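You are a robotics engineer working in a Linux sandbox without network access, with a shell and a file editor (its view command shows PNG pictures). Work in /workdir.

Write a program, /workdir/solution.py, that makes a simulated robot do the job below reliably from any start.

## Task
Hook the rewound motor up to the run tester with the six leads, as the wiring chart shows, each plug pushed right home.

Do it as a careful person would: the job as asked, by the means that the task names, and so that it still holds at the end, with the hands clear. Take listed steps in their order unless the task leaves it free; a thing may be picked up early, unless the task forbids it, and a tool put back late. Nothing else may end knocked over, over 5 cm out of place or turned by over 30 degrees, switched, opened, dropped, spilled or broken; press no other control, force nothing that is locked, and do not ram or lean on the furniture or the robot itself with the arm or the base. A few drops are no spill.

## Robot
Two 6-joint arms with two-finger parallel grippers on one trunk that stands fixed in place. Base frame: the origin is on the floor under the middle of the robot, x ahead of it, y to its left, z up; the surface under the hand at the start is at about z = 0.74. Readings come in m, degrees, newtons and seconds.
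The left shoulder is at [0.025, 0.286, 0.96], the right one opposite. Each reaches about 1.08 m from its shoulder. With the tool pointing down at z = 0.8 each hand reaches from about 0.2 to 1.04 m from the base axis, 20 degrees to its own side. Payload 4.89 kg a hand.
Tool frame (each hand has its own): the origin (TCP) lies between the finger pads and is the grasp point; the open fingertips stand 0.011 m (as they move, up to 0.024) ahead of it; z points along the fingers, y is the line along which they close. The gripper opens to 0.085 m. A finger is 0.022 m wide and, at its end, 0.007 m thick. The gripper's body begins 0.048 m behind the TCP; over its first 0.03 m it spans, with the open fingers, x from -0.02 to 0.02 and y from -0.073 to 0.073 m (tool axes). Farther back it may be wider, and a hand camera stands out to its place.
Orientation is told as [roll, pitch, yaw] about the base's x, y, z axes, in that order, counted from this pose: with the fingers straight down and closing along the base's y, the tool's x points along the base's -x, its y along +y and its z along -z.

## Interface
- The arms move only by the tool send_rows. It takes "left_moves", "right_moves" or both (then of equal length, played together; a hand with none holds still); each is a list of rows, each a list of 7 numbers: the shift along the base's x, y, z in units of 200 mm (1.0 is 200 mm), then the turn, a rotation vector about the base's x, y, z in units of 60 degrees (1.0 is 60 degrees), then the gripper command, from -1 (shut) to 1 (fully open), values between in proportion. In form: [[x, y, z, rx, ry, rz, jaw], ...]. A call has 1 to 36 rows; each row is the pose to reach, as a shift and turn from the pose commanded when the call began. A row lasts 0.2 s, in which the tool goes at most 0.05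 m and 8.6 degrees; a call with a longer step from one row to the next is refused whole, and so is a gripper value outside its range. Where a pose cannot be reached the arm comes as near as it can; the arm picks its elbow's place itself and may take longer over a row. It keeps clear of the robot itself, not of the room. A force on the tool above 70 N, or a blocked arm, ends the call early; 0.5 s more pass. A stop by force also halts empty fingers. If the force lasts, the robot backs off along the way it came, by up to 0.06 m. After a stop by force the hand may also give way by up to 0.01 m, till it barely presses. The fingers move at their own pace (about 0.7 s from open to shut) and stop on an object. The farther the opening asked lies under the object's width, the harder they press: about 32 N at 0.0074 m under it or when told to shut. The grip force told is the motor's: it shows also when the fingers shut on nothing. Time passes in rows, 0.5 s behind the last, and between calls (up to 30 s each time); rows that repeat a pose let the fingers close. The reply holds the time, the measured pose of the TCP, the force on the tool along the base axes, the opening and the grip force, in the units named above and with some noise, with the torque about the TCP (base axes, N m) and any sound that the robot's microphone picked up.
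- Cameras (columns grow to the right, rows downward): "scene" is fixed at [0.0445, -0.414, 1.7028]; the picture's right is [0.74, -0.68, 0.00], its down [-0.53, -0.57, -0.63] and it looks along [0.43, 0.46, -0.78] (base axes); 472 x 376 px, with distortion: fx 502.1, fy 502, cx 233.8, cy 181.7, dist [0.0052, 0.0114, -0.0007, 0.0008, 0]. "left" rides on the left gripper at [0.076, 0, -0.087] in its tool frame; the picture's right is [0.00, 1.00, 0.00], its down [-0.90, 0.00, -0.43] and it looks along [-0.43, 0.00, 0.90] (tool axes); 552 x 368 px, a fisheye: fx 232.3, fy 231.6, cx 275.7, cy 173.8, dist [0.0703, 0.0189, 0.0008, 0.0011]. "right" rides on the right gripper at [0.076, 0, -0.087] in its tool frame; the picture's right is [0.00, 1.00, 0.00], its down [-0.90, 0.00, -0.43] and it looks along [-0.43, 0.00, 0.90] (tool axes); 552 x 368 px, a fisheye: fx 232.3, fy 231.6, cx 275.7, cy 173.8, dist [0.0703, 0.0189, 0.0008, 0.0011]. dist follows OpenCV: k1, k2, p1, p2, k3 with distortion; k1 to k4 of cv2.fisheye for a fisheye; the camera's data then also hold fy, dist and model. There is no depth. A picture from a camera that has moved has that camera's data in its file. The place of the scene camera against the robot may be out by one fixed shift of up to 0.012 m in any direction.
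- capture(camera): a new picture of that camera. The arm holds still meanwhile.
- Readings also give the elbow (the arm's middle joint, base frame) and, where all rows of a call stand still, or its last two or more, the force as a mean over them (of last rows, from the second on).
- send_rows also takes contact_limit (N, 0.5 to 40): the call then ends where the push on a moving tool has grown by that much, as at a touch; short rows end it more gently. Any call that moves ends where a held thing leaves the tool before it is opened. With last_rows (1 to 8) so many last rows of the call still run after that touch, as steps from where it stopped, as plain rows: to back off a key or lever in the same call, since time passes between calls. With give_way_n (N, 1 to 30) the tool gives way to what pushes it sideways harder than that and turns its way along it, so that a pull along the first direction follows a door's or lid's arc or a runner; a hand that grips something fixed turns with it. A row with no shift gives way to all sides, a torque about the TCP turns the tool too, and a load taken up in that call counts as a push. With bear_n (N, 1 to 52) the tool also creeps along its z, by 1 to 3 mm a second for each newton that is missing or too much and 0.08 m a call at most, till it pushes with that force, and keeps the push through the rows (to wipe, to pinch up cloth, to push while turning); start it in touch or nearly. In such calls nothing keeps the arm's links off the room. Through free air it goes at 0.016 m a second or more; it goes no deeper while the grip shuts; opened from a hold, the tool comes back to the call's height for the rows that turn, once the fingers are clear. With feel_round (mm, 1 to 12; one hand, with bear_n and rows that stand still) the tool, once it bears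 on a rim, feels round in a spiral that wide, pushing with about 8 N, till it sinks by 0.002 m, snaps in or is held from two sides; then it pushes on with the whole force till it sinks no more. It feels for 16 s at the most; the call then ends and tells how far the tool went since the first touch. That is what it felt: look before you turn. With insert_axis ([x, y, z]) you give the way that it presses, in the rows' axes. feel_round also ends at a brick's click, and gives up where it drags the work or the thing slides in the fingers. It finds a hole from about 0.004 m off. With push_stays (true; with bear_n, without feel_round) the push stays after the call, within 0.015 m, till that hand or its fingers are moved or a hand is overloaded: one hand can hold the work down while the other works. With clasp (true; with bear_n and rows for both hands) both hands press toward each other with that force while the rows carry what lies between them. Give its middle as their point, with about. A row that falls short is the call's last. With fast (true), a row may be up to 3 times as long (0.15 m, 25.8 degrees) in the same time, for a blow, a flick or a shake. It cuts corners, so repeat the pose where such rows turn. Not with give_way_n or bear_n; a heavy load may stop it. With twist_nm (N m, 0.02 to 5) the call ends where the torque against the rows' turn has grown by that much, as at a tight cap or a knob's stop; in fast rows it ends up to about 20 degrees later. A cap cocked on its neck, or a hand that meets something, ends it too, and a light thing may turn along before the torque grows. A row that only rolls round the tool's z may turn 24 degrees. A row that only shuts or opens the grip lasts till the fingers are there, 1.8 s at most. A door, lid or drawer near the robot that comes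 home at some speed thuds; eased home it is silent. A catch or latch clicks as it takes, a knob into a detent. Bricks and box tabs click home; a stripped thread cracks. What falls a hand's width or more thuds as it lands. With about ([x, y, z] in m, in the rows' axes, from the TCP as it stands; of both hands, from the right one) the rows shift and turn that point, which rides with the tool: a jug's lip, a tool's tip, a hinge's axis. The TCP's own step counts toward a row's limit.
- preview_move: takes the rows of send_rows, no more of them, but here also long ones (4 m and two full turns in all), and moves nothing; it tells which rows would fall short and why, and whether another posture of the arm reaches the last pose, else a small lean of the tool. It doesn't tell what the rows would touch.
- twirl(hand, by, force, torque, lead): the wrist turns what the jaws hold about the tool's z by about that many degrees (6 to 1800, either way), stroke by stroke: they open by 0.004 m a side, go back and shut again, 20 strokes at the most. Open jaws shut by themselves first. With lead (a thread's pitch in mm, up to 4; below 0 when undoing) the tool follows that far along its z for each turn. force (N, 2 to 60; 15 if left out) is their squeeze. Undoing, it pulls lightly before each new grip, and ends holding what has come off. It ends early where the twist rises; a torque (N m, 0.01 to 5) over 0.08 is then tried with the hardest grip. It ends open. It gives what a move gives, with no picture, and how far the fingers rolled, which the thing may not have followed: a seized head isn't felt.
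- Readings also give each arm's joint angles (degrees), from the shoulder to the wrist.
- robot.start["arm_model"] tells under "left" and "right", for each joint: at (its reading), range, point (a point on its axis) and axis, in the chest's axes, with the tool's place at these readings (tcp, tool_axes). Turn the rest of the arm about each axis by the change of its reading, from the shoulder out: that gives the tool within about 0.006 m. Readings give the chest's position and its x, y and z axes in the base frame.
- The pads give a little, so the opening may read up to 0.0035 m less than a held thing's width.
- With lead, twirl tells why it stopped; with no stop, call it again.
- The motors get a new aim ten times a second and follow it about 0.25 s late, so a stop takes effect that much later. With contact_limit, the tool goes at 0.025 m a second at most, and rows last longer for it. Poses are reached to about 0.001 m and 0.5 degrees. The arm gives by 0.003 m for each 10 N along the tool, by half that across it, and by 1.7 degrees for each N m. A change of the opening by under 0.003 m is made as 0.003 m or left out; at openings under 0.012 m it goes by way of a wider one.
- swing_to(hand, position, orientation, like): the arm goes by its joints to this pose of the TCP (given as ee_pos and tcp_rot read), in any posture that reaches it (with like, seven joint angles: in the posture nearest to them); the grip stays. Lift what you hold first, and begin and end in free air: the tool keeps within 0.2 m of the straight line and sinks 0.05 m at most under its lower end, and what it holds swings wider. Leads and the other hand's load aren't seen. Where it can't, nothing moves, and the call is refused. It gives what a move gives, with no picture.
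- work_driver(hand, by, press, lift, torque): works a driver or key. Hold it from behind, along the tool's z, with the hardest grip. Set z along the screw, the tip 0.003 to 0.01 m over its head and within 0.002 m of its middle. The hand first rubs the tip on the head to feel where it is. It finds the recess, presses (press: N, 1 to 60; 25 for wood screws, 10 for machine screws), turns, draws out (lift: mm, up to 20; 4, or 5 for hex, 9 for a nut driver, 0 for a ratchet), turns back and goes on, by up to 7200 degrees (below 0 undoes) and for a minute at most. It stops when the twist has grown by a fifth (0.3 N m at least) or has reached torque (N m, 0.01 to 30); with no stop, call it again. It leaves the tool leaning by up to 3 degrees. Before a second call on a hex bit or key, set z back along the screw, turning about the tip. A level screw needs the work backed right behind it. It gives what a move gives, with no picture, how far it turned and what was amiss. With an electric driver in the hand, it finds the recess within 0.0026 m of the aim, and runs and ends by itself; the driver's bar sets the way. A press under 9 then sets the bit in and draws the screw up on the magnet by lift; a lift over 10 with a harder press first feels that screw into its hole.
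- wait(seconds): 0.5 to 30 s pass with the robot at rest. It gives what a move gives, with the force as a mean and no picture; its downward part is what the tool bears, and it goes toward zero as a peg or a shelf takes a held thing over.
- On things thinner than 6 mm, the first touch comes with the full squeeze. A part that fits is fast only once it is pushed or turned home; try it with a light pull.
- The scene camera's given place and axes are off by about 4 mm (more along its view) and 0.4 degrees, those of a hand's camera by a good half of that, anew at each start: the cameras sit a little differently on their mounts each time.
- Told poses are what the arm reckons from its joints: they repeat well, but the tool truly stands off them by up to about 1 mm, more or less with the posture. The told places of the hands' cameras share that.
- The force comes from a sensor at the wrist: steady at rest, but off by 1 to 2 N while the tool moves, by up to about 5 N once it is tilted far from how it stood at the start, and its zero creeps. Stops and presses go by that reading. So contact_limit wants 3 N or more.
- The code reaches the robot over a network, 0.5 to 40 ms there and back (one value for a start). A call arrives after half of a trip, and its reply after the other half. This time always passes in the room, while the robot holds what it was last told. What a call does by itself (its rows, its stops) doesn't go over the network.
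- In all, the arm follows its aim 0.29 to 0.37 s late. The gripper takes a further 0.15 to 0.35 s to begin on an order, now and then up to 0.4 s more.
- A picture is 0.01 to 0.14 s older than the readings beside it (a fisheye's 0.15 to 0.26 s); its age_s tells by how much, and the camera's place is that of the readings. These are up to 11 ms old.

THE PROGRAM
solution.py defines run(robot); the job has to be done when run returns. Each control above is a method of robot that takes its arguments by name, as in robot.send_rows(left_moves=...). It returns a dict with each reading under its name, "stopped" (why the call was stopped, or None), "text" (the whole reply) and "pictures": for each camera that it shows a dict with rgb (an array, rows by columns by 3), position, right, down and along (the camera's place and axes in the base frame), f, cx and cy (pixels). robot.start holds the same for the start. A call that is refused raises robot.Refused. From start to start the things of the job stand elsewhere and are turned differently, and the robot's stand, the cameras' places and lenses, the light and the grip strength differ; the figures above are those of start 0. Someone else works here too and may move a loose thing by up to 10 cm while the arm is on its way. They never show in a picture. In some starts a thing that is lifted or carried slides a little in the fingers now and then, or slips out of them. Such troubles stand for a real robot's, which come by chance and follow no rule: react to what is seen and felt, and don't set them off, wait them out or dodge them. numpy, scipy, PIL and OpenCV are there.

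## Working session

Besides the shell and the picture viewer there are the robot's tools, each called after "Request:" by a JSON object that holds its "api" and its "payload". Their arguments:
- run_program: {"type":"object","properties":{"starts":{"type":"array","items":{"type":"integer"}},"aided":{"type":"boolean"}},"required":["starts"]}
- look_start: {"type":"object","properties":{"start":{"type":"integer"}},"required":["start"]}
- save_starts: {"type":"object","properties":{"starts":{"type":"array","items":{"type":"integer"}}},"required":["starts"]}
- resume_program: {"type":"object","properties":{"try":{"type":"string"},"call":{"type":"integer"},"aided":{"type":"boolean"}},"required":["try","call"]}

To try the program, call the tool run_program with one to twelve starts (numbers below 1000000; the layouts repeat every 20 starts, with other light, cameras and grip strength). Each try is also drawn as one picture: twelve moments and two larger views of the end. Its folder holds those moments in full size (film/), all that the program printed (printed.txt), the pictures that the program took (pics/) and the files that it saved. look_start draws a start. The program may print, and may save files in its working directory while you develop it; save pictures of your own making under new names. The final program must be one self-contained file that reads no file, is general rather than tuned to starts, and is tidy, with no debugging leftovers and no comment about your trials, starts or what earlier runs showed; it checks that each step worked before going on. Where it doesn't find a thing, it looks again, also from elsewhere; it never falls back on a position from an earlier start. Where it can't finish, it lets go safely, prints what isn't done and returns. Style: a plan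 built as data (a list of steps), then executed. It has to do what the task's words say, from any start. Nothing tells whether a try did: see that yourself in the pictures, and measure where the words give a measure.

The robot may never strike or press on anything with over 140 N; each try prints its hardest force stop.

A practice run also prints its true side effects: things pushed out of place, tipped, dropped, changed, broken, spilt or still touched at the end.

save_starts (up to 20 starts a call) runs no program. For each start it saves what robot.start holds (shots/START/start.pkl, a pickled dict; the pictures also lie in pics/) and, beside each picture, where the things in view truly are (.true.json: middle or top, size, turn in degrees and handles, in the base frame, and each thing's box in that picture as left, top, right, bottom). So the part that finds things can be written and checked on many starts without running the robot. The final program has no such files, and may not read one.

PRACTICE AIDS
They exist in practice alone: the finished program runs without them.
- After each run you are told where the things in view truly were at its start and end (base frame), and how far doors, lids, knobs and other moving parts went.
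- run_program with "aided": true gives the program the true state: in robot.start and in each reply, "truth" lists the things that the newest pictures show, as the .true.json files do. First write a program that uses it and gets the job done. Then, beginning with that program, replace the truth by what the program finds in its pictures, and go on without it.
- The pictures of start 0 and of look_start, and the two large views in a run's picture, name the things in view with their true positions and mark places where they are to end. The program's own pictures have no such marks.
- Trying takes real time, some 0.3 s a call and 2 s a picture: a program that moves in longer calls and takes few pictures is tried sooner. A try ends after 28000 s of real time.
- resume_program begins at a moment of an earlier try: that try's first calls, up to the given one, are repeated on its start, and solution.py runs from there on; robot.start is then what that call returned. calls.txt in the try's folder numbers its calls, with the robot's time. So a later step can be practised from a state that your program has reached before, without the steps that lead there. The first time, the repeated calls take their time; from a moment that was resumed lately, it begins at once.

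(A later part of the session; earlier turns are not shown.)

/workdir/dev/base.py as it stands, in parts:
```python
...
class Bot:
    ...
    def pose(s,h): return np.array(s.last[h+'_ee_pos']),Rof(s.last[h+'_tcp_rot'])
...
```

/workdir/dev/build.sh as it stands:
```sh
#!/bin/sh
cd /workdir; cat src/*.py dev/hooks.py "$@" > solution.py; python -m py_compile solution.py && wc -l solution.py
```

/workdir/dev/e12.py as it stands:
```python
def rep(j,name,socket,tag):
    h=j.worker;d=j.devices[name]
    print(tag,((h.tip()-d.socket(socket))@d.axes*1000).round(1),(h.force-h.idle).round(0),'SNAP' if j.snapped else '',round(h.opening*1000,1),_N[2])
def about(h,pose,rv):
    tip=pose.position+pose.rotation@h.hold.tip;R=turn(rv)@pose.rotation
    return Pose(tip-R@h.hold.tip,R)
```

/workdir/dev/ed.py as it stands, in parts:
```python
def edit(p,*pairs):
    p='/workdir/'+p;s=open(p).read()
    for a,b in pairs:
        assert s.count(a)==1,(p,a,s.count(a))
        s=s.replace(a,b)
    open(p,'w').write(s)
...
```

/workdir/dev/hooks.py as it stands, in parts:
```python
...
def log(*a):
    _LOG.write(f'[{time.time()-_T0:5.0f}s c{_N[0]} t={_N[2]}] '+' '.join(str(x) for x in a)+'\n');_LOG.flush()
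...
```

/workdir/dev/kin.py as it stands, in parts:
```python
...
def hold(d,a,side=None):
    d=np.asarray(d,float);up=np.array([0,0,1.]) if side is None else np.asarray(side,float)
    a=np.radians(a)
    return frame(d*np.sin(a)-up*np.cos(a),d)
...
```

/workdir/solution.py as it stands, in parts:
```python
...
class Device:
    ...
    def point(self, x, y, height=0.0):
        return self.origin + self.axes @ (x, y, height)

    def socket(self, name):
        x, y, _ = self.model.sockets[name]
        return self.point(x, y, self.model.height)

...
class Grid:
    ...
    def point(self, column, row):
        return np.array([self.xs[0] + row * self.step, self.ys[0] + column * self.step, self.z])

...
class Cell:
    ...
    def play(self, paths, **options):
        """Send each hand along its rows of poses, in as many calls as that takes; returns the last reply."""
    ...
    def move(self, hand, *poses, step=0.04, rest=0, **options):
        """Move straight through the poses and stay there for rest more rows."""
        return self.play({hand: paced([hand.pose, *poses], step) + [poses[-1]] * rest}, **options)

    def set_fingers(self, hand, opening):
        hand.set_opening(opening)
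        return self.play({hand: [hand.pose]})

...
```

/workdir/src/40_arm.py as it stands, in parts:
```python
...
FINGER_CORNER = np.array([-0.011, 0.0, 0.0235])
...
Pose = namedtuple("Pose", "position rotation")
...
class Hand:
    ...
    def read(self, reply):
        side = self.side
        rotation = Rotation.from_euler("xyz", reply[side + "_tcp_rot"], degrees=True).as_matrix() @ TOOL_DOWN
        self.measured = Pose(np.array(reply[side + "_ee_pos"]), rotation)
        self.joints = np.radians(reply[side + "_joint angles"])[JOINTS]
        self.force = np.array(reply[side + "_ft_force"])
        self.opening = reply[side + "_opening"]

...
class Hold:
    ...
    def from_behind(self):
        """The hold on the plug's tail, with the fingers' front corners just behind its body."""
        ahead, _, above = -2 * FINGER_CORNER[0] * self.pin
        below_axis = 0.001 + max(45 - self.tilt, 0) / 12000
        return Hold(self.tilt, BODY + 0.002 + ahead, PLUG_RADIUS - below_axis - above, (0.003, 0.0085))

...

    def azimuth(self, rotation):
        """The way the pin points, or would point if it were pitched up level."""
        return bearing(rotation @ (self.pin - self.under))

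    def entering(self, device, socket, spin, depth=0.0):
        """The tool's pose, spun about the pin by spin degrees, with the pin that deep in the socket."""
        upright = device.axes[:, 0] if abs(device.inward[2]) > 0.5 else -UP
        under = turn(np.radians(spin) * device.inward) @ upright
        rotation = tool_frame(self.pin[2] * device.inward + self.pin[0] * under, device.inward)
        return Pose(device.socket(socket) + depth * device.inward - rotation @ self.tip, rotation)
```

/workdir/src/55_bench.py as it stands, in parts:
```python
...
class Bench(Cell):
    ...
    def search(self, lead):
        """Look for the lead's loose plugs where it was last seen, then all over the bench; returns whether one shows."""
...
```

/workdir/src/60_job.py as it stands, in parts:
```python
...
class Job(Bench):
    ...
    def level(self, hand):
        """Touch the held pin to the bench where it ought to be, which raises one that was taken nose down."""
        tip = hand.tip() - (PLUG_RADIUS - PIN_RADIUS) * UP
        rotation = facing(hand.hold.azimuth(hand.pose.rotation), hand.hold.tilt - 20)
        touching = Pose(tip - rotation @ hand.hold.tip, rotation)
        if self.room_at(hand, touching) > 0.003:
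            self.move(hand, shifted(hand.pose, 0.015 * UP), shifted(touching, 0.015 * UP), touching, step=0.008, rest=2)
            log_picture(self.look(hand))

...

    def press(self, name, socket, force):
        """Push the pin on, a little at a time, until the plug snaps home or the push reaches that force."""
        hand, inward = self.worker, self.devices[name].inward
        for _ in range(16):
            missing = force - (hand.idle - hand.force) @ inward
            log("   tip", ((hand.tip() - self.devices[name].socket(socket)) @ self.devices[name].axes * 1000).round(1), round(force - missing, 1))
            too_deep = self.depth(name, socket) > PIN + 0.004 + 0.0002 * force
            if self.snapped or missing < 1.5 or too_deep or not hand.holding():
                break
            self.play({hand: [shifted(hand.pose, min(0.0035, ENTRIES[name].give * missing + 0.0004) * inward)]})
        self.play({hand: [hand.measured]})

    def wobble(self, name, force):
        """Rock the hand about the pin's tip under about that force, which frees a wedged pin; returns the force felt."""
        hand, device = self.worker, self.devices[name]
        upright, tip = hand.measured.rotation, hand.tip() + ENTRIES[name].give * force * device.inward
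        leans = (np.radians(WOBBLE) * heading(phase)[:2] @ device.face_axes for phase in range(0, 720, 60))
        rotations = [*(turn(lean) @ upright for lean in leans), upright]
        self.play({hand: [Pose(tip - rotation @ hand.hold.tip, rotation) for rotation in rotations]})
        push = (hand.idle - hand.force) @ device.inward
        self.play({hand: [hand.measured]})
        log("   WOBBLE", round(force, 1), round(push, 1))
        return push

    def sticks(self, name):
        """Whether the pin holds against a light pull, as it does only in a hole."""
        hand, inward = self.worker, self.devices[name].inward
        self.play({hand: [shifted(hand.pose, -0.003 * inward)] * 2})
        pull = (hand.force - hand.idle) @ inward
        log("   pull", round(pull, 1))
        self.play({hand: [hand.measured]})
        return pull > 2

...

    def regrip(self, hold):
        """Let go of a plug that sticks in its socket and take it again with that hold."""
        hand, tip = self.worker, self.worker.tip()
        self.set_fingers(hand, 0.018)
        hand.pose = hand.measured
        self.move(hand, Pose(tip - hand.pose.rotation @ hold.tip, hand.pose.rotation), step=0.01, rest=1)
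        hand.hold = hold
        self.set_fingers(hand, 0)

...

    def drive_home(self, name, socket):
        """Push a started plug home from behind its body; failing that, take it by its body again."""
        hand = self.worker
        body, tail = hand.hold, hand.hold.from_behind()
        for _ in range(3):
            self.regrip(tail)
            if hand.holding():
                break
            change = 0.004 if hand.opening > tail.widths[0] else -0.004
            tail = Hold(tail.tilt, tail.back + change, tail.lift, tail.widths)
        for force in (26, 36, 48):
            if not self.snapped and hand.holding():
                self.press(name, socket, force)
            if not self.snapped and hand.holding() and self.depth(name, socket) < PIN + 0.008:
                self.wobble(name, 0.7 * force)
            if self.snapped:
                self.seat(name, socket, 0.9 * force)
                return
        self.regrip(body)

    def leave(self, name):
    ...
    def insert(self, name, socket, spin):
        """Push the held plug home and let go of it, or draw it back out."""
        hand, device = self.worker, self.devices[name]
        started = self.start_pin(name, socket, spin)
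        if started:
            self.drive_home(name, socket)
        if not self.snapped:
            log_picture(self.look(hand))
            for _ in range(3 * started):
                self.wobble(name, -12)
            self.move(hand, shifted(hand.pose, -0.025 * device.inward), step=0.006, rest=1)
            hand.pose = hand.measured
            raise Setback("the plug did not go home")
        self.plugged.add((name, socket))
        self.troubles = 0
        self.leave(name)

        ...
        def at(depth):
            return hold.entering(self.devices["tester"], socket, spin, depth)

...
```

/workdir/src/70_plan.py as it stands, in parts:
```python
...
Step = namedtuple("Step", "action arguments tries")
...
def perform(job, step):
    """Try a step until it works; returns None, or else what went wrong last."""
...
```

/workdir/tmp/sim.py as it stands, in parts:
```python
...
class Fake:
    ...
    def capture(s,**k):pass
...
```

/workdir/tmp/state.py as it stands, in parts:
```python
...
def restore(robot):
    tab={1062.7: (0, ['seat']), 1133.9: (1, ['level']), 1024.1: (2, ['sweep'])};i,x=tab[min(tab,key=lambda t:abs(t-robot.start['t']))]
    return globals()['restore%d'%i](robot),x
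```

```bash
cd /workdir && grep -n "SETBACK\|BRING\|TOW\|grasp\|=====" runs/031_start55/printed.txt | sed -n '28,75p' | cut -c1-190; sed -n 1,154p src/30_plugs.py
```

```text
# ---------------------------------------------------------------- finding plugs and cords

# A lying plug: the middle of its body, the way its pin points, and how well it matched.
Plug = namedtuple("Plug", "colour centre azimuth score")


def distinct(plugs, apart):
    """The best of the sightings, each plug once."""
    kept = []
    for plug in sorted(plugs, key=lambda plug: -plug.score):
        offsets = [(plug.centre - other.centre) @ np.array([heading(other.azimuth) / 2, heading(other.azimuth + 90)]).T
                   for other in kept]
        if all(np.linalg.norm(offset) > apart for offset in offsets):
            kept.append(plug)
    return kept


def plug_outline():
    """Sample points round a plug (along and across, from its body's middle), and how far it covers each."""
    along, across = (a.ravel() for a in np.meshgrid(np.arange(-12, 11) * 0.002, np.arange(-8, 9) * 0.00125))
    off_pin = (along < BODY / 2) | (np.abs(across) > 0.003)
    along, across = along[off_pin], across[off_pin]

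    def box(back, front, half_width):
        inside = np.minimum(np.minimum(along - back, front - along), half_width - np.abs(across))
        return np.clip(0.5 + inside / 0.0035, 0, 1)

    return along, across, np.maximum(box(-BODY / 2, BODY / 2, PLUG_RADIUS), box(-1, 0, 0.0035))


ALONG, ACROSS, COVER = plug_outline()
SPINE = (np.abs(ALONG) < 0.011) & (np.abs(ACROSS) < 0.002)
FLANKS = [(np.abs(ALONG) < 0.011) & (np.abs(ACROSS - side) < 0.0005) for side in (-0.00375, 0.00375)]


class Flat:
    """A view laid flat at the height of a lying plug, with a map of each lead colour."""

    def __init__(self, view, centre, half, devices, step=0.001, z=TABLE + PLUG_RADIUS):
        self.view = view
        self.grid = grid = Grid((centre[0] - half, centre[0] + half), (centre[1] - half, centre[1] + half), z, step)
        points = grid.points()
        self.rgb = view.sample(points)
        self.seen = cv2.resize(self.in_sight(points[1::3, 1::3], devices).astype(np.uint8), grid.shape[::-1]) > 0
        white, self.bench = self.whiteness()
        self.maps = {"white": white}
        for colour, tint in tints(self.rgb).items():
            tint = np.clip(tint, 0, 1) * self.seen
            self.maps[colour] = tint - cv2.morphologyEx(grid.blur(tint, 0.001), cv2.MORPH_OPEN, grid.disc(0.035))
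        self.busy = (np.max(list(self.maps.values()), axis=0) > 0.45).astype(np.float32)

    def in_sight(self, points, devices):
        """Which of the points show in the picture, covered neither by the gripper nor by a device."""
        column, row = np.moveaxis(self.view.project(points) - (self.view.picture["cx"], self.view.picture["cy"]), -1, 0)
        sight = points - self.view.position
        seen = ((row > 3 - self.view.picture["cy"]) & (row < 14 + 0.45 * np.maximum(np.abs(column) - 60, 0))
                & (np.hypot(column, row) < 260) & (-sight[..., 2] > 0.58 * np.linalg.norm(sight, axis=-1)))
        for device in devices:
            seen &= ~device.hides(points, self.view.position)
        return seen

    def whiteness(self):
        """How white each place is against the bench round it, and where the bench is."""
        light = self.rgb.min(-1)
        grey = self.seen & (np.ptp(self.rgb, axis=-1) < 0.14 * light)
        if grey.sum() < 100:
            return np.zeros_like(light), grey
        grey &= light > 0.5 * np.median(light[grey])
        share = self.grid.blur(grey.astype(np.float32), 0.012)
        filled = np.where(grey, light, self.grid.blur(light * grey, 0.012) / (share + 1e-9))
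        ground = cv2.medianBlur(np.clip(filled, 0, 255).astype(np.uint8), int(0.05 / self.grid.step) | 1) + np.float32(0)
        span = np.maximum(np.minimum(0.4 * ground, 0.75 * (250 - ground)), 25)
        bench = share > 0.4 * self.grid.blur(self.seen.astype(np.float32), 0.012)
        bench = cv2.morphologyEx(bench.astype(np.uint8), cv2.MORPH_CLOSE, self.grid.disc(0.05)) > 0
        return np.clip((light - ground) / span, 0, 1.2) * (bench & self.seen), bench

    def match(self, colour, poses):
        """How well a plug at each pose (x, y, azimuth) explains the colour's map, up to 1."""
        x, y, angle = poses[:, :1], poses[:, 1:2], np.radians(poses[:, 2:])
        points = np.stack([x + ALONG * np.cos(angle) - ACROSS * np.sin(angle),
                           y + ALONG * np.sin(angle) + ACROSS * np.cos(angle)], -1)
        values = self.grid.read(self.maps[colour], points)
        flanks = np.minimum(*(values[:, flank].mean(1) for flank in FLANKS))
        stoutness = flanks / np.maximum(values[:, SPINE].mean(1), 0.7)
        values -= values.mean(1, keepdims=True)
        likeness = values @ unit(COVER - COVER.mean()) / np.sqrt((values ** 2).sum(1) + 0.005 * len(COVER))
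        return likeness * np.clip(stoutness / 0.7, 0.1, 1)

    def refine(self, colour, pose):
        moves = np.stack(np.meshgrid(*[(-1, 0, 1)] * 3), -1).reshape(-1, 3)
        for size in (2, 2, 1, 1, 1, 0.5, 0.5, 0.25, 0.25):
            poses = pose + moves * size * (0.001, 0.001, 3)
            scores = self.match(colour, poses)
            pose = poses[np.argmax(scores)]
        return pose, scores.max()

    def cord_behind(self, colour, pose):
        """How plainly a cord leaves the tail of a plug at that pose."""
        tail = np.r_[pose[:2], 0] - heading(pose[2]) * (BODY / 2 + TAIL / 2)
        rays = np.array([tail - np.outer(np.arange(0.008, 0.026, 0.003), heading(pose[2] + bend))
                         for bend in range(-30, 31, 5)])
        return np.minimum(self.grid.read(self.maps[colour], rays), 0.5).mean(1).max() / 0.5

    def plugs(self, colour):
        """The lying plugs of that colour, best first."""
        grid, found = self.grid, []
        solid = grid.blur(self.maps[colour], 0.003)
        peaks = (solid > 0.3) & (solid == cv2.dilate(solid, grid.disc(0.012))) & self.bench
        rows, columns = np.nonzero(peaks)
        shifts = np.arange(-3, 4) * 0.003
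        trials = np.stack(np.meshgrid(shifts, shifts, np.arange(0, 360, 15)), -1).reshape(-1, 3)
        for i in np.argsort(-solid[rows, columns])[:24]:
            poses = trials + np.r_[grid.point(columns[i], rows[i])[:2], 0]
            scores = self.match(colour, poses)
            if scores.max() < 0.5:
                continue
            along_best = np.abs(wrap(poses[:, 2] - poses[np.argmax(scores), 2])) < 90
            for way in (along_best, ~along_best):
                pose, score = self.refine(colour, poses[np.argmax(scores * way)])
                score *= 0.75 + 0.25 * self.cord_behind(colour, pose)
                found.append(Plug(colour, np.r_[pose[:2], grid.z], wrap(pose[2]), float(score)))
        return distinct([plug for plug in found if plug.score > 0.65], 0.01)

    def cords(self, colour):
        """Straight stretches of cord of that colour with free bench on both sides, told as if they were plugs."""
        ridge, found = self.grid.blur(self.maps[colour], 0.001), []
        points = self.grid.points()[(ridge > 0.5) & self.bench][::9]
        for azimuth in range(0, 180, 15) if len(points) else ():
            along = points[:, None] + np.outer(np.arange(-0.012, 0.0121, 0.004), heading(azimuth))
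            beside = [self.grid.read(self.busy + ~self.seen, along + side * gap * heading(azimuth + 90))
                      for side in (-1, 1) for gap in (0.007, 0.011, 0.015, 0.019)]
            scores = self.grid.read(ridge, along).min(1) - 4 * np.mean(beside, axis=(0, 2))
            found += [Plug(colour, point, azimuth, score) for point, score in zip(points, scores) if score > 0.35]
        return distinct(found, 0.012)

    def shows(self, point):
        """Whether the point and the bench close round it are in the view."""
        ring = point + 0.03 * np.array([heading(angle) for angle in range(0, 360, 45)])
        return self.grid.read(self.seen.astype(np.float32), ring).min() > 0.5

    def clutter(self, plug, hold, skew, opening):
        """How much lies where the fingers would come down beside the plug, and their best shift sideways."""
        ahead, across = heading(plug.azimuth + skew), heading(plug.azimuth + skew + 90)
        spot = plug.centre + (BODY / 2 - hold.back) * heading(plug.azimuth)
        reach = opening / 2 + 0.009
        u, v = (a.reshape(-1, 1) for a in np.meshgrid(np.arange(-0.009, 0.0091, 0.0015), np.arange(-reach, reach, 0.001)))
        amounts = []
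        for aside in (0, -0.002, 0.002, -0.0033, 0.0033):
            points = spot + u * ahead + (v + aside) * across
            beside = np.abs((points - plug.centre) @ heading(plug.azimuth + 90)) > PLUG_RADIUS + 0.0025
            amounts.append((self.grid.read(self.busy, points[beside]).sum() / 50 + 20 * abs(aside), aside))
        return min(amounts)
```

```bash
cd /workdir && ls runs/031_start55 | grep -v '^c_' | head; cat dev/lg.py | head -20; grep -n "SETBACK\|BRING\|TOW\|grasp\|=====" runs/031_start55/log.txt | tail -52 | cut -c1-170
```

```text
calls.txt
film
film.png
log.txt
pics
printed.txt
solution.py
# compact log view: lg.py run from to
import sys,re
a,b=int(sys.argv[2]),int(sys.argv[3]);prev=None
for l in open(f'/workdir/runs/{sys.argv[1]}/log.txt'):
    m=re.match(r'\[ *\d+s c(\d+) t=([\d.]+)\] +(.*)',l)
    if not m or not a<=int(m[1])<=b:continue
    x=m[3]
    x=re.sub(r'np\.float\d+\(([^)]*)\)',r'\1',x);x=re.sub(r'; the commanded pose[^"\']*','',x)
    x=x.replace('the force on the tool changed by as much as was asked','LIMIT').replace('stopped in row','row').replace('contact_limit','cl').replace('array','').replace(', ',' ').replace('send ','')
    x=re.sub(r'(\d\.\d{4})\d+',r'\1',x);x=re.sub(r' \((left|right) hand\)','',x)
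    if x!=prev:print(m[1],x[:230])
    prev=x
1107:[ 2384s c792 t=1123.2] grasp right 3.49 [0.4442 0.025 ] -96 tilt 35 spin 0 skew -10 (np.float32(0.41162503), -0.0033)
1108:[ 2384s c792 t=1123.2] TOW
1124:[ 2408s c804 t=1140.3] SETBACK ('second white',) the fingers did not get the lead 
1126:[ 2409s c805 t=1140.3] ===== plug_tester second white
1128:[ 2409s c805 t=1140.3] BRING OUT
1132:[ 2409s c805 t=1140.3] TOW
1148:[ 2433s c817 t=1157.6] SETBACK ('second white',) the fingers did not get the lead 
1150:[ 2434s c818 t=1157.6] ===== plug_tester second white
1156:[ 2438s c821 t=1159.8] grasp right 0.84 [0.4654 0.0302] -84 tilt 55 spin 20 skew 0 (np.float32(0.09959375), 0.0033)
1168:[ 2474s c830 t=1172.0] SETBACK ('second white',) the fingers did not get the lead 
1170:[ 2475s c831 t=1172.0] ===== plug_tester second white
1176:[ 2480s c834 t=1174.9] grasp right 0.82 [0.4657 0.029 ] -84 tilt 45 spin 40 skew 0 (np.float32(0.0888125), 0.0033)
1188:[ 2512s c843 t=1186.5] SETBACK ('second white',) the fingers did not get the lead 
1190:[ 2512s c844 t=1186.5] ===== plug_motor second white
1191:[ 2512s c844 t=1186.5] SETBACK ('second white',) its other end is not in the tester 
1193:[ 2513s c845 t=1186.5] ===== plug_motor second white
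1194:[ 2513s c845 t=1186.5] SETBACK ('second white',) its other end is not in the tester 
1196:[ 2514s c846 t=1186.5] ===== plug_motor second white
1197:[ 2514s c846 t=1186.5] SETBACK ('second white',) its other end is not in the tester 
1199:[ 2515s c847 t=1186.5] ===== plug_motor second white
1200:[ 2515s c847 t=1186.5] SETBACK ('second white',) its other end is not in the tester 
1202:[ 2516s c848 t=1186.5] ===== plug_motor second white
1203:[ 2516s c848 t=1186.5] SETBACK ('second white',) its other end is not in the tester 
1205:[ 2516s c849 t=1186.5] ===== plug_motor second white
1206:[ 2516s c849 t=1186.5] SETBACK ('second white',) its other end is not in the tester 
1208:[ 2517s c850 t=1186.5] ===== plug_motor second white
1209:[ 2517s c850 t=1186.5] SETBACK ('second white',) its other end is not in the tester 
1211:[ 2518s c851 t=1186.5] ===== plug_motor second white
1212:[ 2518s c851 t=1186.5] SETBACK ('second white',) its other end is not in the tester 
1214:[ 2519s c852 t=1186.5] ===== plug_tester red
1215:[ 2519s c852 t=1186.5] ===== plug_motor red
1216:[ 2519s c852 t=1186.5] ===== plug_tester yellow
1217:[ 2519s c852 t=1186.5] ===== plug_motor yellow
1218:[ 2519s c852 t=1186.5] ===== plug_tester blue
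1219:[ 2519s c852 t=1186.5] ===== plug_motor blue
1220:[ 2519s c852 t=1186.5] ===== plug_tester green
1221:[ 2519s c852 t=1186.5] ===== plug_motor green
1222:[ 2519s c852 t=1186.5] ===== plug_tester first white
1223:[ 2519s c852 t=1186.5] ===== plug_motor first white
1224:[ 2519s c852 t=1186.5] ===== plug_tester second white
1226:[ 2519s c852 t=1186.5] BRING OUT
1234:[ 2523s c855 t=1189.7] grasp right -0.49 [0.4644 0.0295] -84 tilt 35 spin 0 skew 0 (np.float32(0.066), 0.0033)
1246:[ 2540s c864 t=1201.4] SETBACK ('second white',) the fingers did not get the lead 
1248:[ 2541s c865 t=1201.4] ===== plug_tester second white
1250:[ 2541s c865 t=1201.4] BRING OUT
1254:[ 2541s c865 t=1201.4] TOW
1270:[ 2571s c877 t=1220.1] SETBACK ('second white',) the fingers did not get the lead 
1272:[ 2572s c878 t=1220.1] ===== plug_tester second white
1278:[ 2576s c881 t=1222.5] grasp right 1.28 [0.4604 0.0292] -87 tilt 55 spin 20 skew -10 (np.float32(0.1373086), 0.0033)
1358:[ 2867s c939 t=1311.9] ===== plug_motor second white
1373:[ 2887s c950 t=1332.0] grasp right 1.49 [ 0.4948 -0.4276] -79 tilt 55 spin 0 skew 10 (np.float32(0.0), 0)
1436:[ 3114s c996 t=1387.9] ===== withdraw
```

```bash
cd /workdir && python dev/lg.py 028_start50 2170 2200 | cut -c1-200; python tmp/st.py 031 2>&1 | tail -15; cat dev/hooks.py
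```

```text
2170 R3 p=[0.5835 -0.228 1.0369] r=[0.1 45.3 20.5] F=[-1.5 -1.2 -1.6] o=0.0117  
2171 R3 p=[0.5703 -0.2123 1.0796] r=[-0.3 45.1 -3.7] F=[-1.5 -0.6 -2.4] o=0.0117  
2172 R3 p=[0.5914 -0.1525 1.0756] r=[0.1 22.3 -4.1] F=[-1.0 -0.7 -0.9] o=0.0117  
2173 R3 p=[0.6148 -0.0908 1.0701] r=[-0.1 -1.6 -4.2] F=[-0.1 -0.7 -0.6] o=0.0117  
2174 R3 p=[0.6378 -0.0291 1.0643] r=[0.0 -25.5 -4.2] F=[0.5 -0.9 -0.2] o=0.0117  
2175 R3 p=[0.6716 0.0274 1.051] r=[0.1 -44.9 -4.2] F=[0.9 -0.6 0.0] o=0.0117  
2176 R3 p=[0.7483 0.0651 1.0072] r=[0.2 -44.9 -4.2] F=[0.4 -0.8 0.0] o=0.0117  
2177 R3 p=[0.7568 0.1193 0.971] r=[0.0 -44.9 -4.2] F=[0.9 -0.6 -0.1] o=0.0117  
2178 R1 p=[0.7569 0.119 0.9713] r=[0.0 -44.9 -4.3] F=[1.0 -0.5 0.2] o=0.0117  
2179 R5 p=[0.7577 0.1183 0.9408] r=[0.0 -44.9 -4.2] F=[1.1 -0.6 0.4] o=0.0117  
2180 cap right
2181 R2 p=[0.7566 0.1187 0.9256] r=[-0.3 -46.6 -4.3] F=[0.3 -1.1 1.7] o=0.0117 {'bear_n': 10 'feel_round': 5} ['the right tool went since the first touch: [-0.0007 0.0004 -0.0096]' 'row 2: it sank and
2181 tip [  0.7  -0.4 -10.2] 1.3
2182 R1 p=[0.7563 0.1186 0.9255] r=[-0.2 -46.9 -4.5] F=[0.1 -1.0 6.9] o=0.0117  
2182 tip [  0.7  -0.5 -10.2] 6.5
2183 R1 p=[0.7561 0.1186 0.9252] r=[-0.1 -47.3 -4.6] F=[0.5 -1.0 11.5] o=0.0117  
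2183 tip [  0.8  -0.5 -10.3] 11.1
2184 R1 p=[0.7563 0.1186 0.9247] r=[0.0 -47.4 -4.7] F=[-1.2 -1.0 14.4] o=0.0117  
2184 tip [  1.1  -0.4 -10.8] 14.0
2185 R1 p=[0.7563 0.1185 0.9247] r=[0.1 -47.4 -4.7] F=[0.7 -0.2 1.0] o=0.0117  
2186 R2 p=[0.7563 0.1184 0.9262] r=[0.0 -47.1 -4.7] F=[-0.4 -0.8 -4.6] o=0.0117  
2186 pull 5.0
2187 R1 p=[0.7564 0.1185 0.9268] r=[0.1 -47.3 -4.7] F=[1.2 -0.7 2.7] o=0.0117  
2188 R1 p=[0.7562 0.1184 0.9261] r=[0.1 -47.3 -4.8] F=[0.3 -0.5 0.8] o=0.0185  
2189 R4 p=[0.7672 0.1176 0.9523] r=[0.1 -47.2 -4.8] F=[0.4 -0.1 -2.3] o=0.0185  
2190 R1 p=[0.7673 0.1176 0.9525] r=[0.2 -47.3 -4.8] F=[1.3 -0.6 0.4] o=0.0064  
2190 tip [ 1.8 -0.3 -9. ] 0.0
2191 R1 p=[0.7671 0.1176 0.9525] r=[0.3 -47.5 -4.9] F=[1.2 -0.6 4.9] o=0.0064  
2191 tip [ 1.9 -0.3 -9. ] 4.5
2192 R1 p=[0.767 0.1178 0.9516] r=[0.2 -47.6 -4.9] F=[0.9 -1.0 9.6] o=0.0064  
2192 tip [ 1.9 -0.2 -9.9] 9.2
2193 R1 p=[0.7664 0.1177 0.9508] r=[0.2 -47.7 -5.0] F=[0.7 -1.2 14.0] o=0.0064  
2193 tip [  1.4  -0.3 -10.6] 13.6
2194 R1 p=[0.7663 0.1179 0.9503] r=[0.3 -48.0 -5.1] F=[1.0 -1.5 18.0] o=0.0064  
2194 tip [  1.6  -0.1 -11.1] 17.6
2195 R1 p=[0.7662 0.1178 0.9498] r=[0.5 -48.2 -5.2] F=[-1.3 -1.8 23.3] o=0.0064  
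2195 tip [  1.8  -0.  -11.5] 22.9
2196 R1 p=[0.7636 0.1189 0.9475] r=[-0.3 -48.2 -4.8] F=[-5.9 5.0 -0.1] o=0.0136  ['row 1: the force on the tool passed its limit at 165 N (the readings are from after the stop)']
2196 tip [ -0.9   0.2 -13.8] -0.5
2197 R1 p=[0.7636 0.1188 0.9474] r=[0.3 -48.2 -5.0] F=[-6.1 4.0 3.1] o=0.0136  
2197 tip [ -0.9   0.6 -13.9] 2.7
2198 R1 p=[0.7632 0.119 0.9468] r=[0.6 -48.6 -5.2] F=[-5.3 5.7 7.6] o=0.0136  
2198 tip [ -0.8   1.  -14.5] 7.2
2199 R1 p=[0.7633 0.119 0.9459] r=[0.8 -48.9 -5.4] F=[-4.7 5.9 11.7] o=0.0136  
2199 tip [ -0.3   1.2 -15.3] 11.3
2200 R1 p=[0.7629 0.1191 0.9453] r=[1.0 -49.2 -5.5] F=[-4.9 5.3 16.1] o=0.0136  
2200 tip [ -0.4   1.4 -15.8] 15.7
   41 719 motor first white [[13.5, 14.0]] [14.] False
   70 548 motor blue [[13.7, 14.1]] [14.] True
   70 781 motor first white [[13.9, 14.3]] [14.] False
 gains [0.  0.2 0.5 0.7 1.7 3.1 5.2]
tester 72 start [12.3 13.9 15.4 16.3 17.6 19.1 20.3] end [16.3 16.4 17.6 19.  21.2 22.6 26.5] F [18.7 22.3 24.2 25.5 26.7 31.4 38.2] n [ 0  4 32 36]
   56 312 tester blue [[12.3, 15.3], [15.3, 16.5], [16.5, 16.3]] [18. 23. 27.] True
   70 383 tester yellow [[13.9, 15.4], [15.4, 16.6], [16.6, 16.3]] [21. 23. 25.] False
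   56 200 tester yellow [[14.8, 16.2], [16.2, 16.4]] [19. 25.] False
   56 421 tester green [[14.1, 16.1], [16.1, 16.4]] [20. 24.] False
   70 596 tester green [[14.1, 16.2], [16.2, 16.4]] [26. 29.] False
   70 494 tester blue [[15.6, 16.5], [16.5, 16.6]] [25. 27.] False
   41 297 tester blue [[14.9, 16.6], [16.6, 16.7]] [22. 26.] False
   51 419 tester green [[13.8, 14.5], [14.5, 15.5], [15.5, 16.7]] [23. 22. 23.] False
   46 425 tester blue [[14.5, 15.6], [15.6, 16.5], [16.5, 16.8]] [22. 24. 24.] False
 gains [ 0.3  0.6  1.8  2.5  4.   5.5 10.5]

# ---- dev hooks
import time, pickle, sys
_T0=time.time();_LOG=open('log.txt','w');_N=[0,0,0.]
def log(*a):
    _LOG.write(f'[{time.time()-_T0:5.0f}s c{_N[0]} t={_N[2]}] '+' '.join(str(x) for x in a)+'\n');_LOG.flush()
def log_picture(p):pass
np.set_printoptions(precision=4,suppress=True,linewidth=200)
class Spy:
    def __init__(s,r): s.r=r;s.start=r.start;s.Refused=r.Refused;s.last=r.start
    def __getattr__(s,n):
        f=getattr(s.r,n)
        def g(**k):
            r=f(**k);_N[0]+=1
            if 't' in r:_N[2]=r['t'];s.last=r
            if n=='capture':
                c=k['camera'];p=dict(r['pictures'][c]);log('cap',c)
                p.pop('rgb');pickle.dump(dict(pic=p,last={a:b for a,b in s.last.items() if a!='pictures'},state=_STATE()),open(f'c_{_N[0]:03d}_{c}.pkl','wb'))
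            else:
                hs=[h for h in('left','right') if h+'_moves' in k]
                x=' '.join(f"{h[0].upper()}{len(k[h+'_moves'])} p={r[h+'_ee_pos']} r={r[h+'_tcp_rot']} F={r[h+'_ft_force']} o={r[h+'_opening']}" for h in hs if h+'_ee_pos' in r)
                ex=[l[:160] for l in r['text'].split('\n') if not l.startswith(('left_','right_','chest','t:','left joints','right joints','stops so far'))]
                log(' ',n[:4],x,{a:b for a,b in k.items() if 'moves' not in a and a!='insert_axis'} or '',ex or '')
            return r
        return g
_CELL=[None]
def _STATE():
    c=_CELL[0]
    if c is None:return None
    return dict(mounts={s:h.mount for s,h in c.hands.items()},devices={n:d.pose for n,d in c.devices.items()},plugged=list(c.plugged),holds={s:(h.hold.tilt,h.hold.back,h.hold.tip) for s,h in c.hands.items() if h.hold},loose={k:[tuple(p) for p in v] for k,v in getattr(c,'loose',{}).items()})
_ci=Cell.__init__
def _init(s,robot,*a,**k): _ci(s,robot,*a,**k);_CELL[0]=s
Cell.__init__=_init
```

```bash
cd /workdir && cat > tmp/slip.py <<'E'
import re,glob,sys
n=0
for f in sorted(glob.glob('runs/0[23]*/log.txt')):
    if not re.search(r'runs/(023|024|028|031)',f):continue
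    prev=None;step=''
    for l in open(f):
        if '=====' in l: step=l.split('=====')[1].strip()
        m=re.search(r' c(\d+) .*send R(\d+) p=.* r=\[([^\]]*)\] F=\[([^\]]*)\] o=([\d.]+)',l)
        if m:
            o=float(m[5])
            if prev and .003<prev[0]<.0085 and .0085<=o<.016: print(f[5:16],step,m[1],'rows',m[2],prev[0],o,'F before',prev[1],'after',m[4],'r',m[3],'snap' in l)
            prev=(o,m[4])
E
python tmp/slip.py | cut -c1-200 | head -40
```

```text
028_start50 plug_motor second white 2196 rows 1 0.0064 0.0136 F before -1.3, -1.8, 23.3 after -5.9, 5.0, -0.1 r -0.3, -48.2, -4.8 False
028_start54 plug_motor second white 818 rows 13 0.0076 0.0088 F before -0.2, 1.9, 4.0 after -0.4, 1.4, 25.4 r -0.3, -41.6, 9.1 False
```

```bash
cd /workdir && python - <<'E'
exec(open('/workdir/dev/ed.py').read())
edit('src/60_job.py',
("""    def press(self, name, socket, force):
""","""    def relax(self):
        \"\"\"Take the load off the pin, and leave its tip where it is.\"\"\"
        hand = self.worker
        self.play({hand: [hand.hold.at(hand.tip(), hand.pose.rotation)]})

    def press(self, name, socket, force):
"""),
("""0.0004) * inward)]})
        self.play({hand: [hand.measured]})
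""","""0.0004) * inward)]})
        self.relax()
"""),
("upright, tip = hand.measured.rotation, hand.tip()","upright, tip = hand.pose.rotation, hand.tip()"),
("""        self.play({hand: [Pose(tip - rotation @ hand.hold.tip, rotation) for rotation in rotations]})
        push = (hand.idle - hand.force) @ device.inward
        self.play({hand: [hand.measured]})
""","""        self.play({hand: [hand.hold.at(tip, rotation) for rotation in rotations]})
        push = (hand.idle - hand.force) @ device.inward
        self.relax()
"""),
("""        log("   pull", round(pull, 1))
        self.play({hand: [hand.measured]})
""","""        log("   pull", round(pull, 1))
        self.relax()
"""),
("""    def regrip(self, hold):
        \"\"\"Let go of a plug that sticks in its socket and take it again with that hold.\"\"\"
        hand, tip = self.worker, self.worker.tip()
        self.set_fingers(hand, 0.018)
        hand.pose = hand.measured
        self.move(hand, Pose(tip - hand.pose.rotation @ hold.tip, hand.pose.rotation), step=0.01, rest=1)
""","""    def regrip(self, hold, straight):
        \"\"\"Let go of a plug that sticks in its socket and take it again with that hold and the hand set straight.\"\"\"
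        hand = self.worker
        tip = hand.tip() + (straight - hand.measured.rotation) @ (hand.hold.tip - FINGER_CORNER)
        self.set_fingers(hand, 0.018)
        hand.pose = hand.measured
        self.move(hand, hold.at(tip, straight), step=0.01, rest=1)
"""),
("""    def drive_home(self, name, socket):
""","""    def drive_home(self, name, socket, spin):
"""),
("""        body, tail = hand.hold, hand.hold.from_behind()
        for _ in range(3):
            self.regrip(tail)
""","""        body, tail = hand.hold, hand.hold.from_behind()
        straight = body.entering(self.devices[name], socket, spin).rotation
        for _ in range(3):
            self.regrip(tail, straight)
"""),
("        self.regrip(body)\n","        self.regrip(body, straight)\n"),
("            self.drive_home(name, socket)\n","            self.drive_home(name, socket, spin)\n"),
("touching = Pose(tip - rotation @ hand.hold.tip, rotation)","touching = hand.hold.at(tip, rotation)"),
)
edit('src/40_arm.py',
("""    def azimuth(self, rotation):
""","""    def at(self, tip, rotation):
        \"\"\"The tool's pose with the pin's tip at that point.\"\"\"
        return Pose(tip - rotation @ self.tip, rotation)

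    def azimuth(self, rotation):
"""),
("return Pose(device.socket(socket) + depth * device.inward - rotation @ self.tip, rotation)","return self.at(device.socket(socket) + depth * device.inward, rotation)"))
E
cat tmp/state.py | cut -c1-200 | tail -32; ls tmp/*.py | tr '\n' ' '; ls -d runs/034*; grep -n "def run" -A12 runs/034*/solution.py | tail -14
```

```text
    return j


def restore1(robot):
    st={'mounts': {'left': [-0.00022099942249885086, 0.0017698498078423176, -0.003432800522037729, 0.0010361228544936098, 0.00068551066344458, -0.006583778443695059], 'right': [-0.0004103849576820838,
    _N[0]=802
    j=Job(Spy(robot))
    for s,m in st['mounts'].items():j.hands[s].mount=np.array(m)
    j.devices={n:Device(n,*p) for n,p in st['devices'].items()}
    for k in st['plugged']:j.plugged.add(tuple(k))
    for s,h in st['holds'].items():
        j.hands[s].hold=Hold(h[0],h[1]);j.hands[s].hold.tip=np.array(h[2]);j.hands[s].set_opening(0)
    j.loose={k:[Plug(p[0],np.array(p[1]),*p[2:]) for p in v] for k,v in st['loose'].items()}
    return j


def restore2(robot):
    st={'mounts': {'left': [0.0005184609384776452, -0.0007828857854665699, -0.00012501048666616543, 0.0015403949128405172, -0.0005968675909592061, 0.0007768295159856711], 'right': [2.2909032174668414e
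    _N[0]=723
    j=Job(Spy(robot))
    for s,m in st['mounts'].items():j.hands[s].mount=np.array(m)
    j.devices={n:Device(n,*p) for n,p in st['devices'].items()}
    for k in st['plugged']:j.plugged.add(tuple(k))
    for s,h in st['holds'].items():
        j.hands[s].hold=Hold(h[0],h[1]);j.hands[s].hold.tip=np.array(h[2]);j.hands[s].set_opening(0)
    j.loose={k:[Plug(p[0],np.array(p[1]),*p[2:]) for p in v] for k,v in st['loose'].items()}
    return j


def restore(robot):
    tab={1062.7: (0, ['seat']), 1133.9: (1, ['level']), 1024.1: (2, ['sweep'])};i,x=tab[min(tab,key=lambda t:abs(t-robot.start['t']))]
    return globals()['restore%d'%i](robot),x
tmp/a.py tmp/b.py tmp/ba.py tmp/edge.py tmp/f1.py tmp/f2.py tmp/fp.py tmp/full_024.py tmp/full_026.py tmp/full_031.py tmp/h1.py tmp/h2.py tmp/jam.py tmp/k1.py tmp/miss.py tmp/miss31.py tmp/mos.py tmp/n.py tmp/ncw.py tmp/o.py tmp/piv.py tmp/piv2.py tmp/piv3.py tmp/piv4.py tmp/piv5.py tmp/piv7.py tmp/pl.py tmp/pl2.py tmp/pl6.py tmp/sc.py tmp/sim.py tmp/sim_diag.py tmp/slip.py tmp/snapd.py tmp/st.py tmp/state.py tmp/t1.py tmp/t2.py tmp/t3.py tmp/t4.py tmp/t42.py tmp/t5.py tmp/t6.py tmp/t7.py tmp/t8.py tmp/t9.py tmp/tl.py tmp/tr.py tmp/x.py tmp/y.py runs/034_start48
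1758-    def __init__(s,r): s.r=r;s.start=r.start;s.Refused=r.Refused;s.last=r.start
1759-    def __getattr__(s,n):
--
1831:def run(robot):
1832-    j,(what,)=restore(robot);h=j.worker
1833-    if what=='seat':
1834-        h.hold=h.hold.from_behind();h.lead='first white';h.idle=np.array([-1.7,-.2,1.6])
1835-        j.seat('motor','P1',.9*26);j.let_go(h);h.pose=h.measured;j.move(h,shifted(h.pose,ENTRIES['motor'].retreat),step=.02,rest=1)
1836-    elif what=='level':
1837-        j.failed_entries['P1',55]=1;j.troubles=1
1838-        print(perform(j,Step('plug_motor',('first white',),4)))
1839-    else:
1840-        print(perform(j,Step('plug_tester',('second white',),4)))
1841-    j.robot.capture(camera='scene');print(len(j.plugged))
```

```bash
cd /workdir && cat > tmp/x.py <<'E'
def run(robot):
    j,(what,)=restore(robot);h=j.worker
    j.failed_entries['P1',55]=1;j.troubles=1
    print(perform(j,Step('plug_motor',('first white',),4)))
    print(perform(j,Step('plug_tester',('second white',),3)))
    j.robot.capture(camera='scene');print(len(j.plugged))
E
sh dev/build.sh tmp/state.py dev/e12.py tmp/x.py
```

```text
1853 solution.py
```

Request:
{"api": "resume_program", "payload": {"try": "031_start48", "call": 801}}

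```text
start 48: the program ran to its end; ended at 1344 s after 148 calls; force stops 0; side effects: none; picture: runs/039_start48/film.png
truly, at the start (base frame, m): red lead middle [0.522, -0.146, 0.742]; red plug middle [0.498, 0.004, 0.746], turned -179.0 degrees; red plug middle [0.538, 0.005, 0.746], turned 3.0 degrees; yellow lead middle [0.471, 0.312, 0.742]; yellow plug middle [0.466, 0.162, 0.746], turned -7.0 degrees; yellow plug middle [0.426, 0.166, 0.746], turned 169.0 degrees; blue lead middle [0.583, -0.268, 0.742]; blue plug middle [0.448, -0.336, 0.746], turned -71.0 degrees; blue plug middle [0.435, -0.299, 0.746], turned 109.0 degrees; green lead middle [0.527, 0.248, 0.742]; green plug middle [0.538, 0.097, 0.746], turned -1.0 degrees; green plug middle [0.5, 0.1, 0.746], turned -7.0 degrees; white lead middle [0.368, -0.177, 0.732]; white plug middle [0.433, -0.041, 0.746], turned -36.0 degrees; white plug middle [0.465, -0.065, 0.746], turned -36.0 degrees; white lead middle [0.613, 0.489, 0.742]
truly, at the end (base frame, m): red lead middle [0.549, 0.151, 0.813]; red plug middle [0.599, 0.0, 0.792], turned 87.0 degrees; red plug middle [0.607, 0.198, 0.902], turned 10.0 degrees; yellow lead middle [0.549, 0.111, 0.813]; yellow plug middle [0.597, -0.036, 0.792], turned 83.0 degrees; yellow plug middle [0.608, 0.156, 0.902], turned 6.0 degrees; blue lead middle [0.558, 0.081, 0.826]; blue plug middle [0.596, -0.072, 0.792], turned 87.0 degrees; blue plug middle [0.61, 0.114, 0.902], turned 40.0 degrees; green lead middle [0.568, 0.052, 0.854]; green plug middle [0.595, -0.108, 0.792], turned -93.0 degrees; green plug middle [0.653, 0.2, 0.902], turned -12.0 degrees; white lead middle [0.608, -0.025, 0.855]; white plug middle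 [0.655, 0.157, 0.902], turned 117.0 degrees; white plug middle [0.593, -0.144, 0.792], turned -92.0 degrees; white lead middle [0.448, -0.216, 0.764]
None
None
11
```

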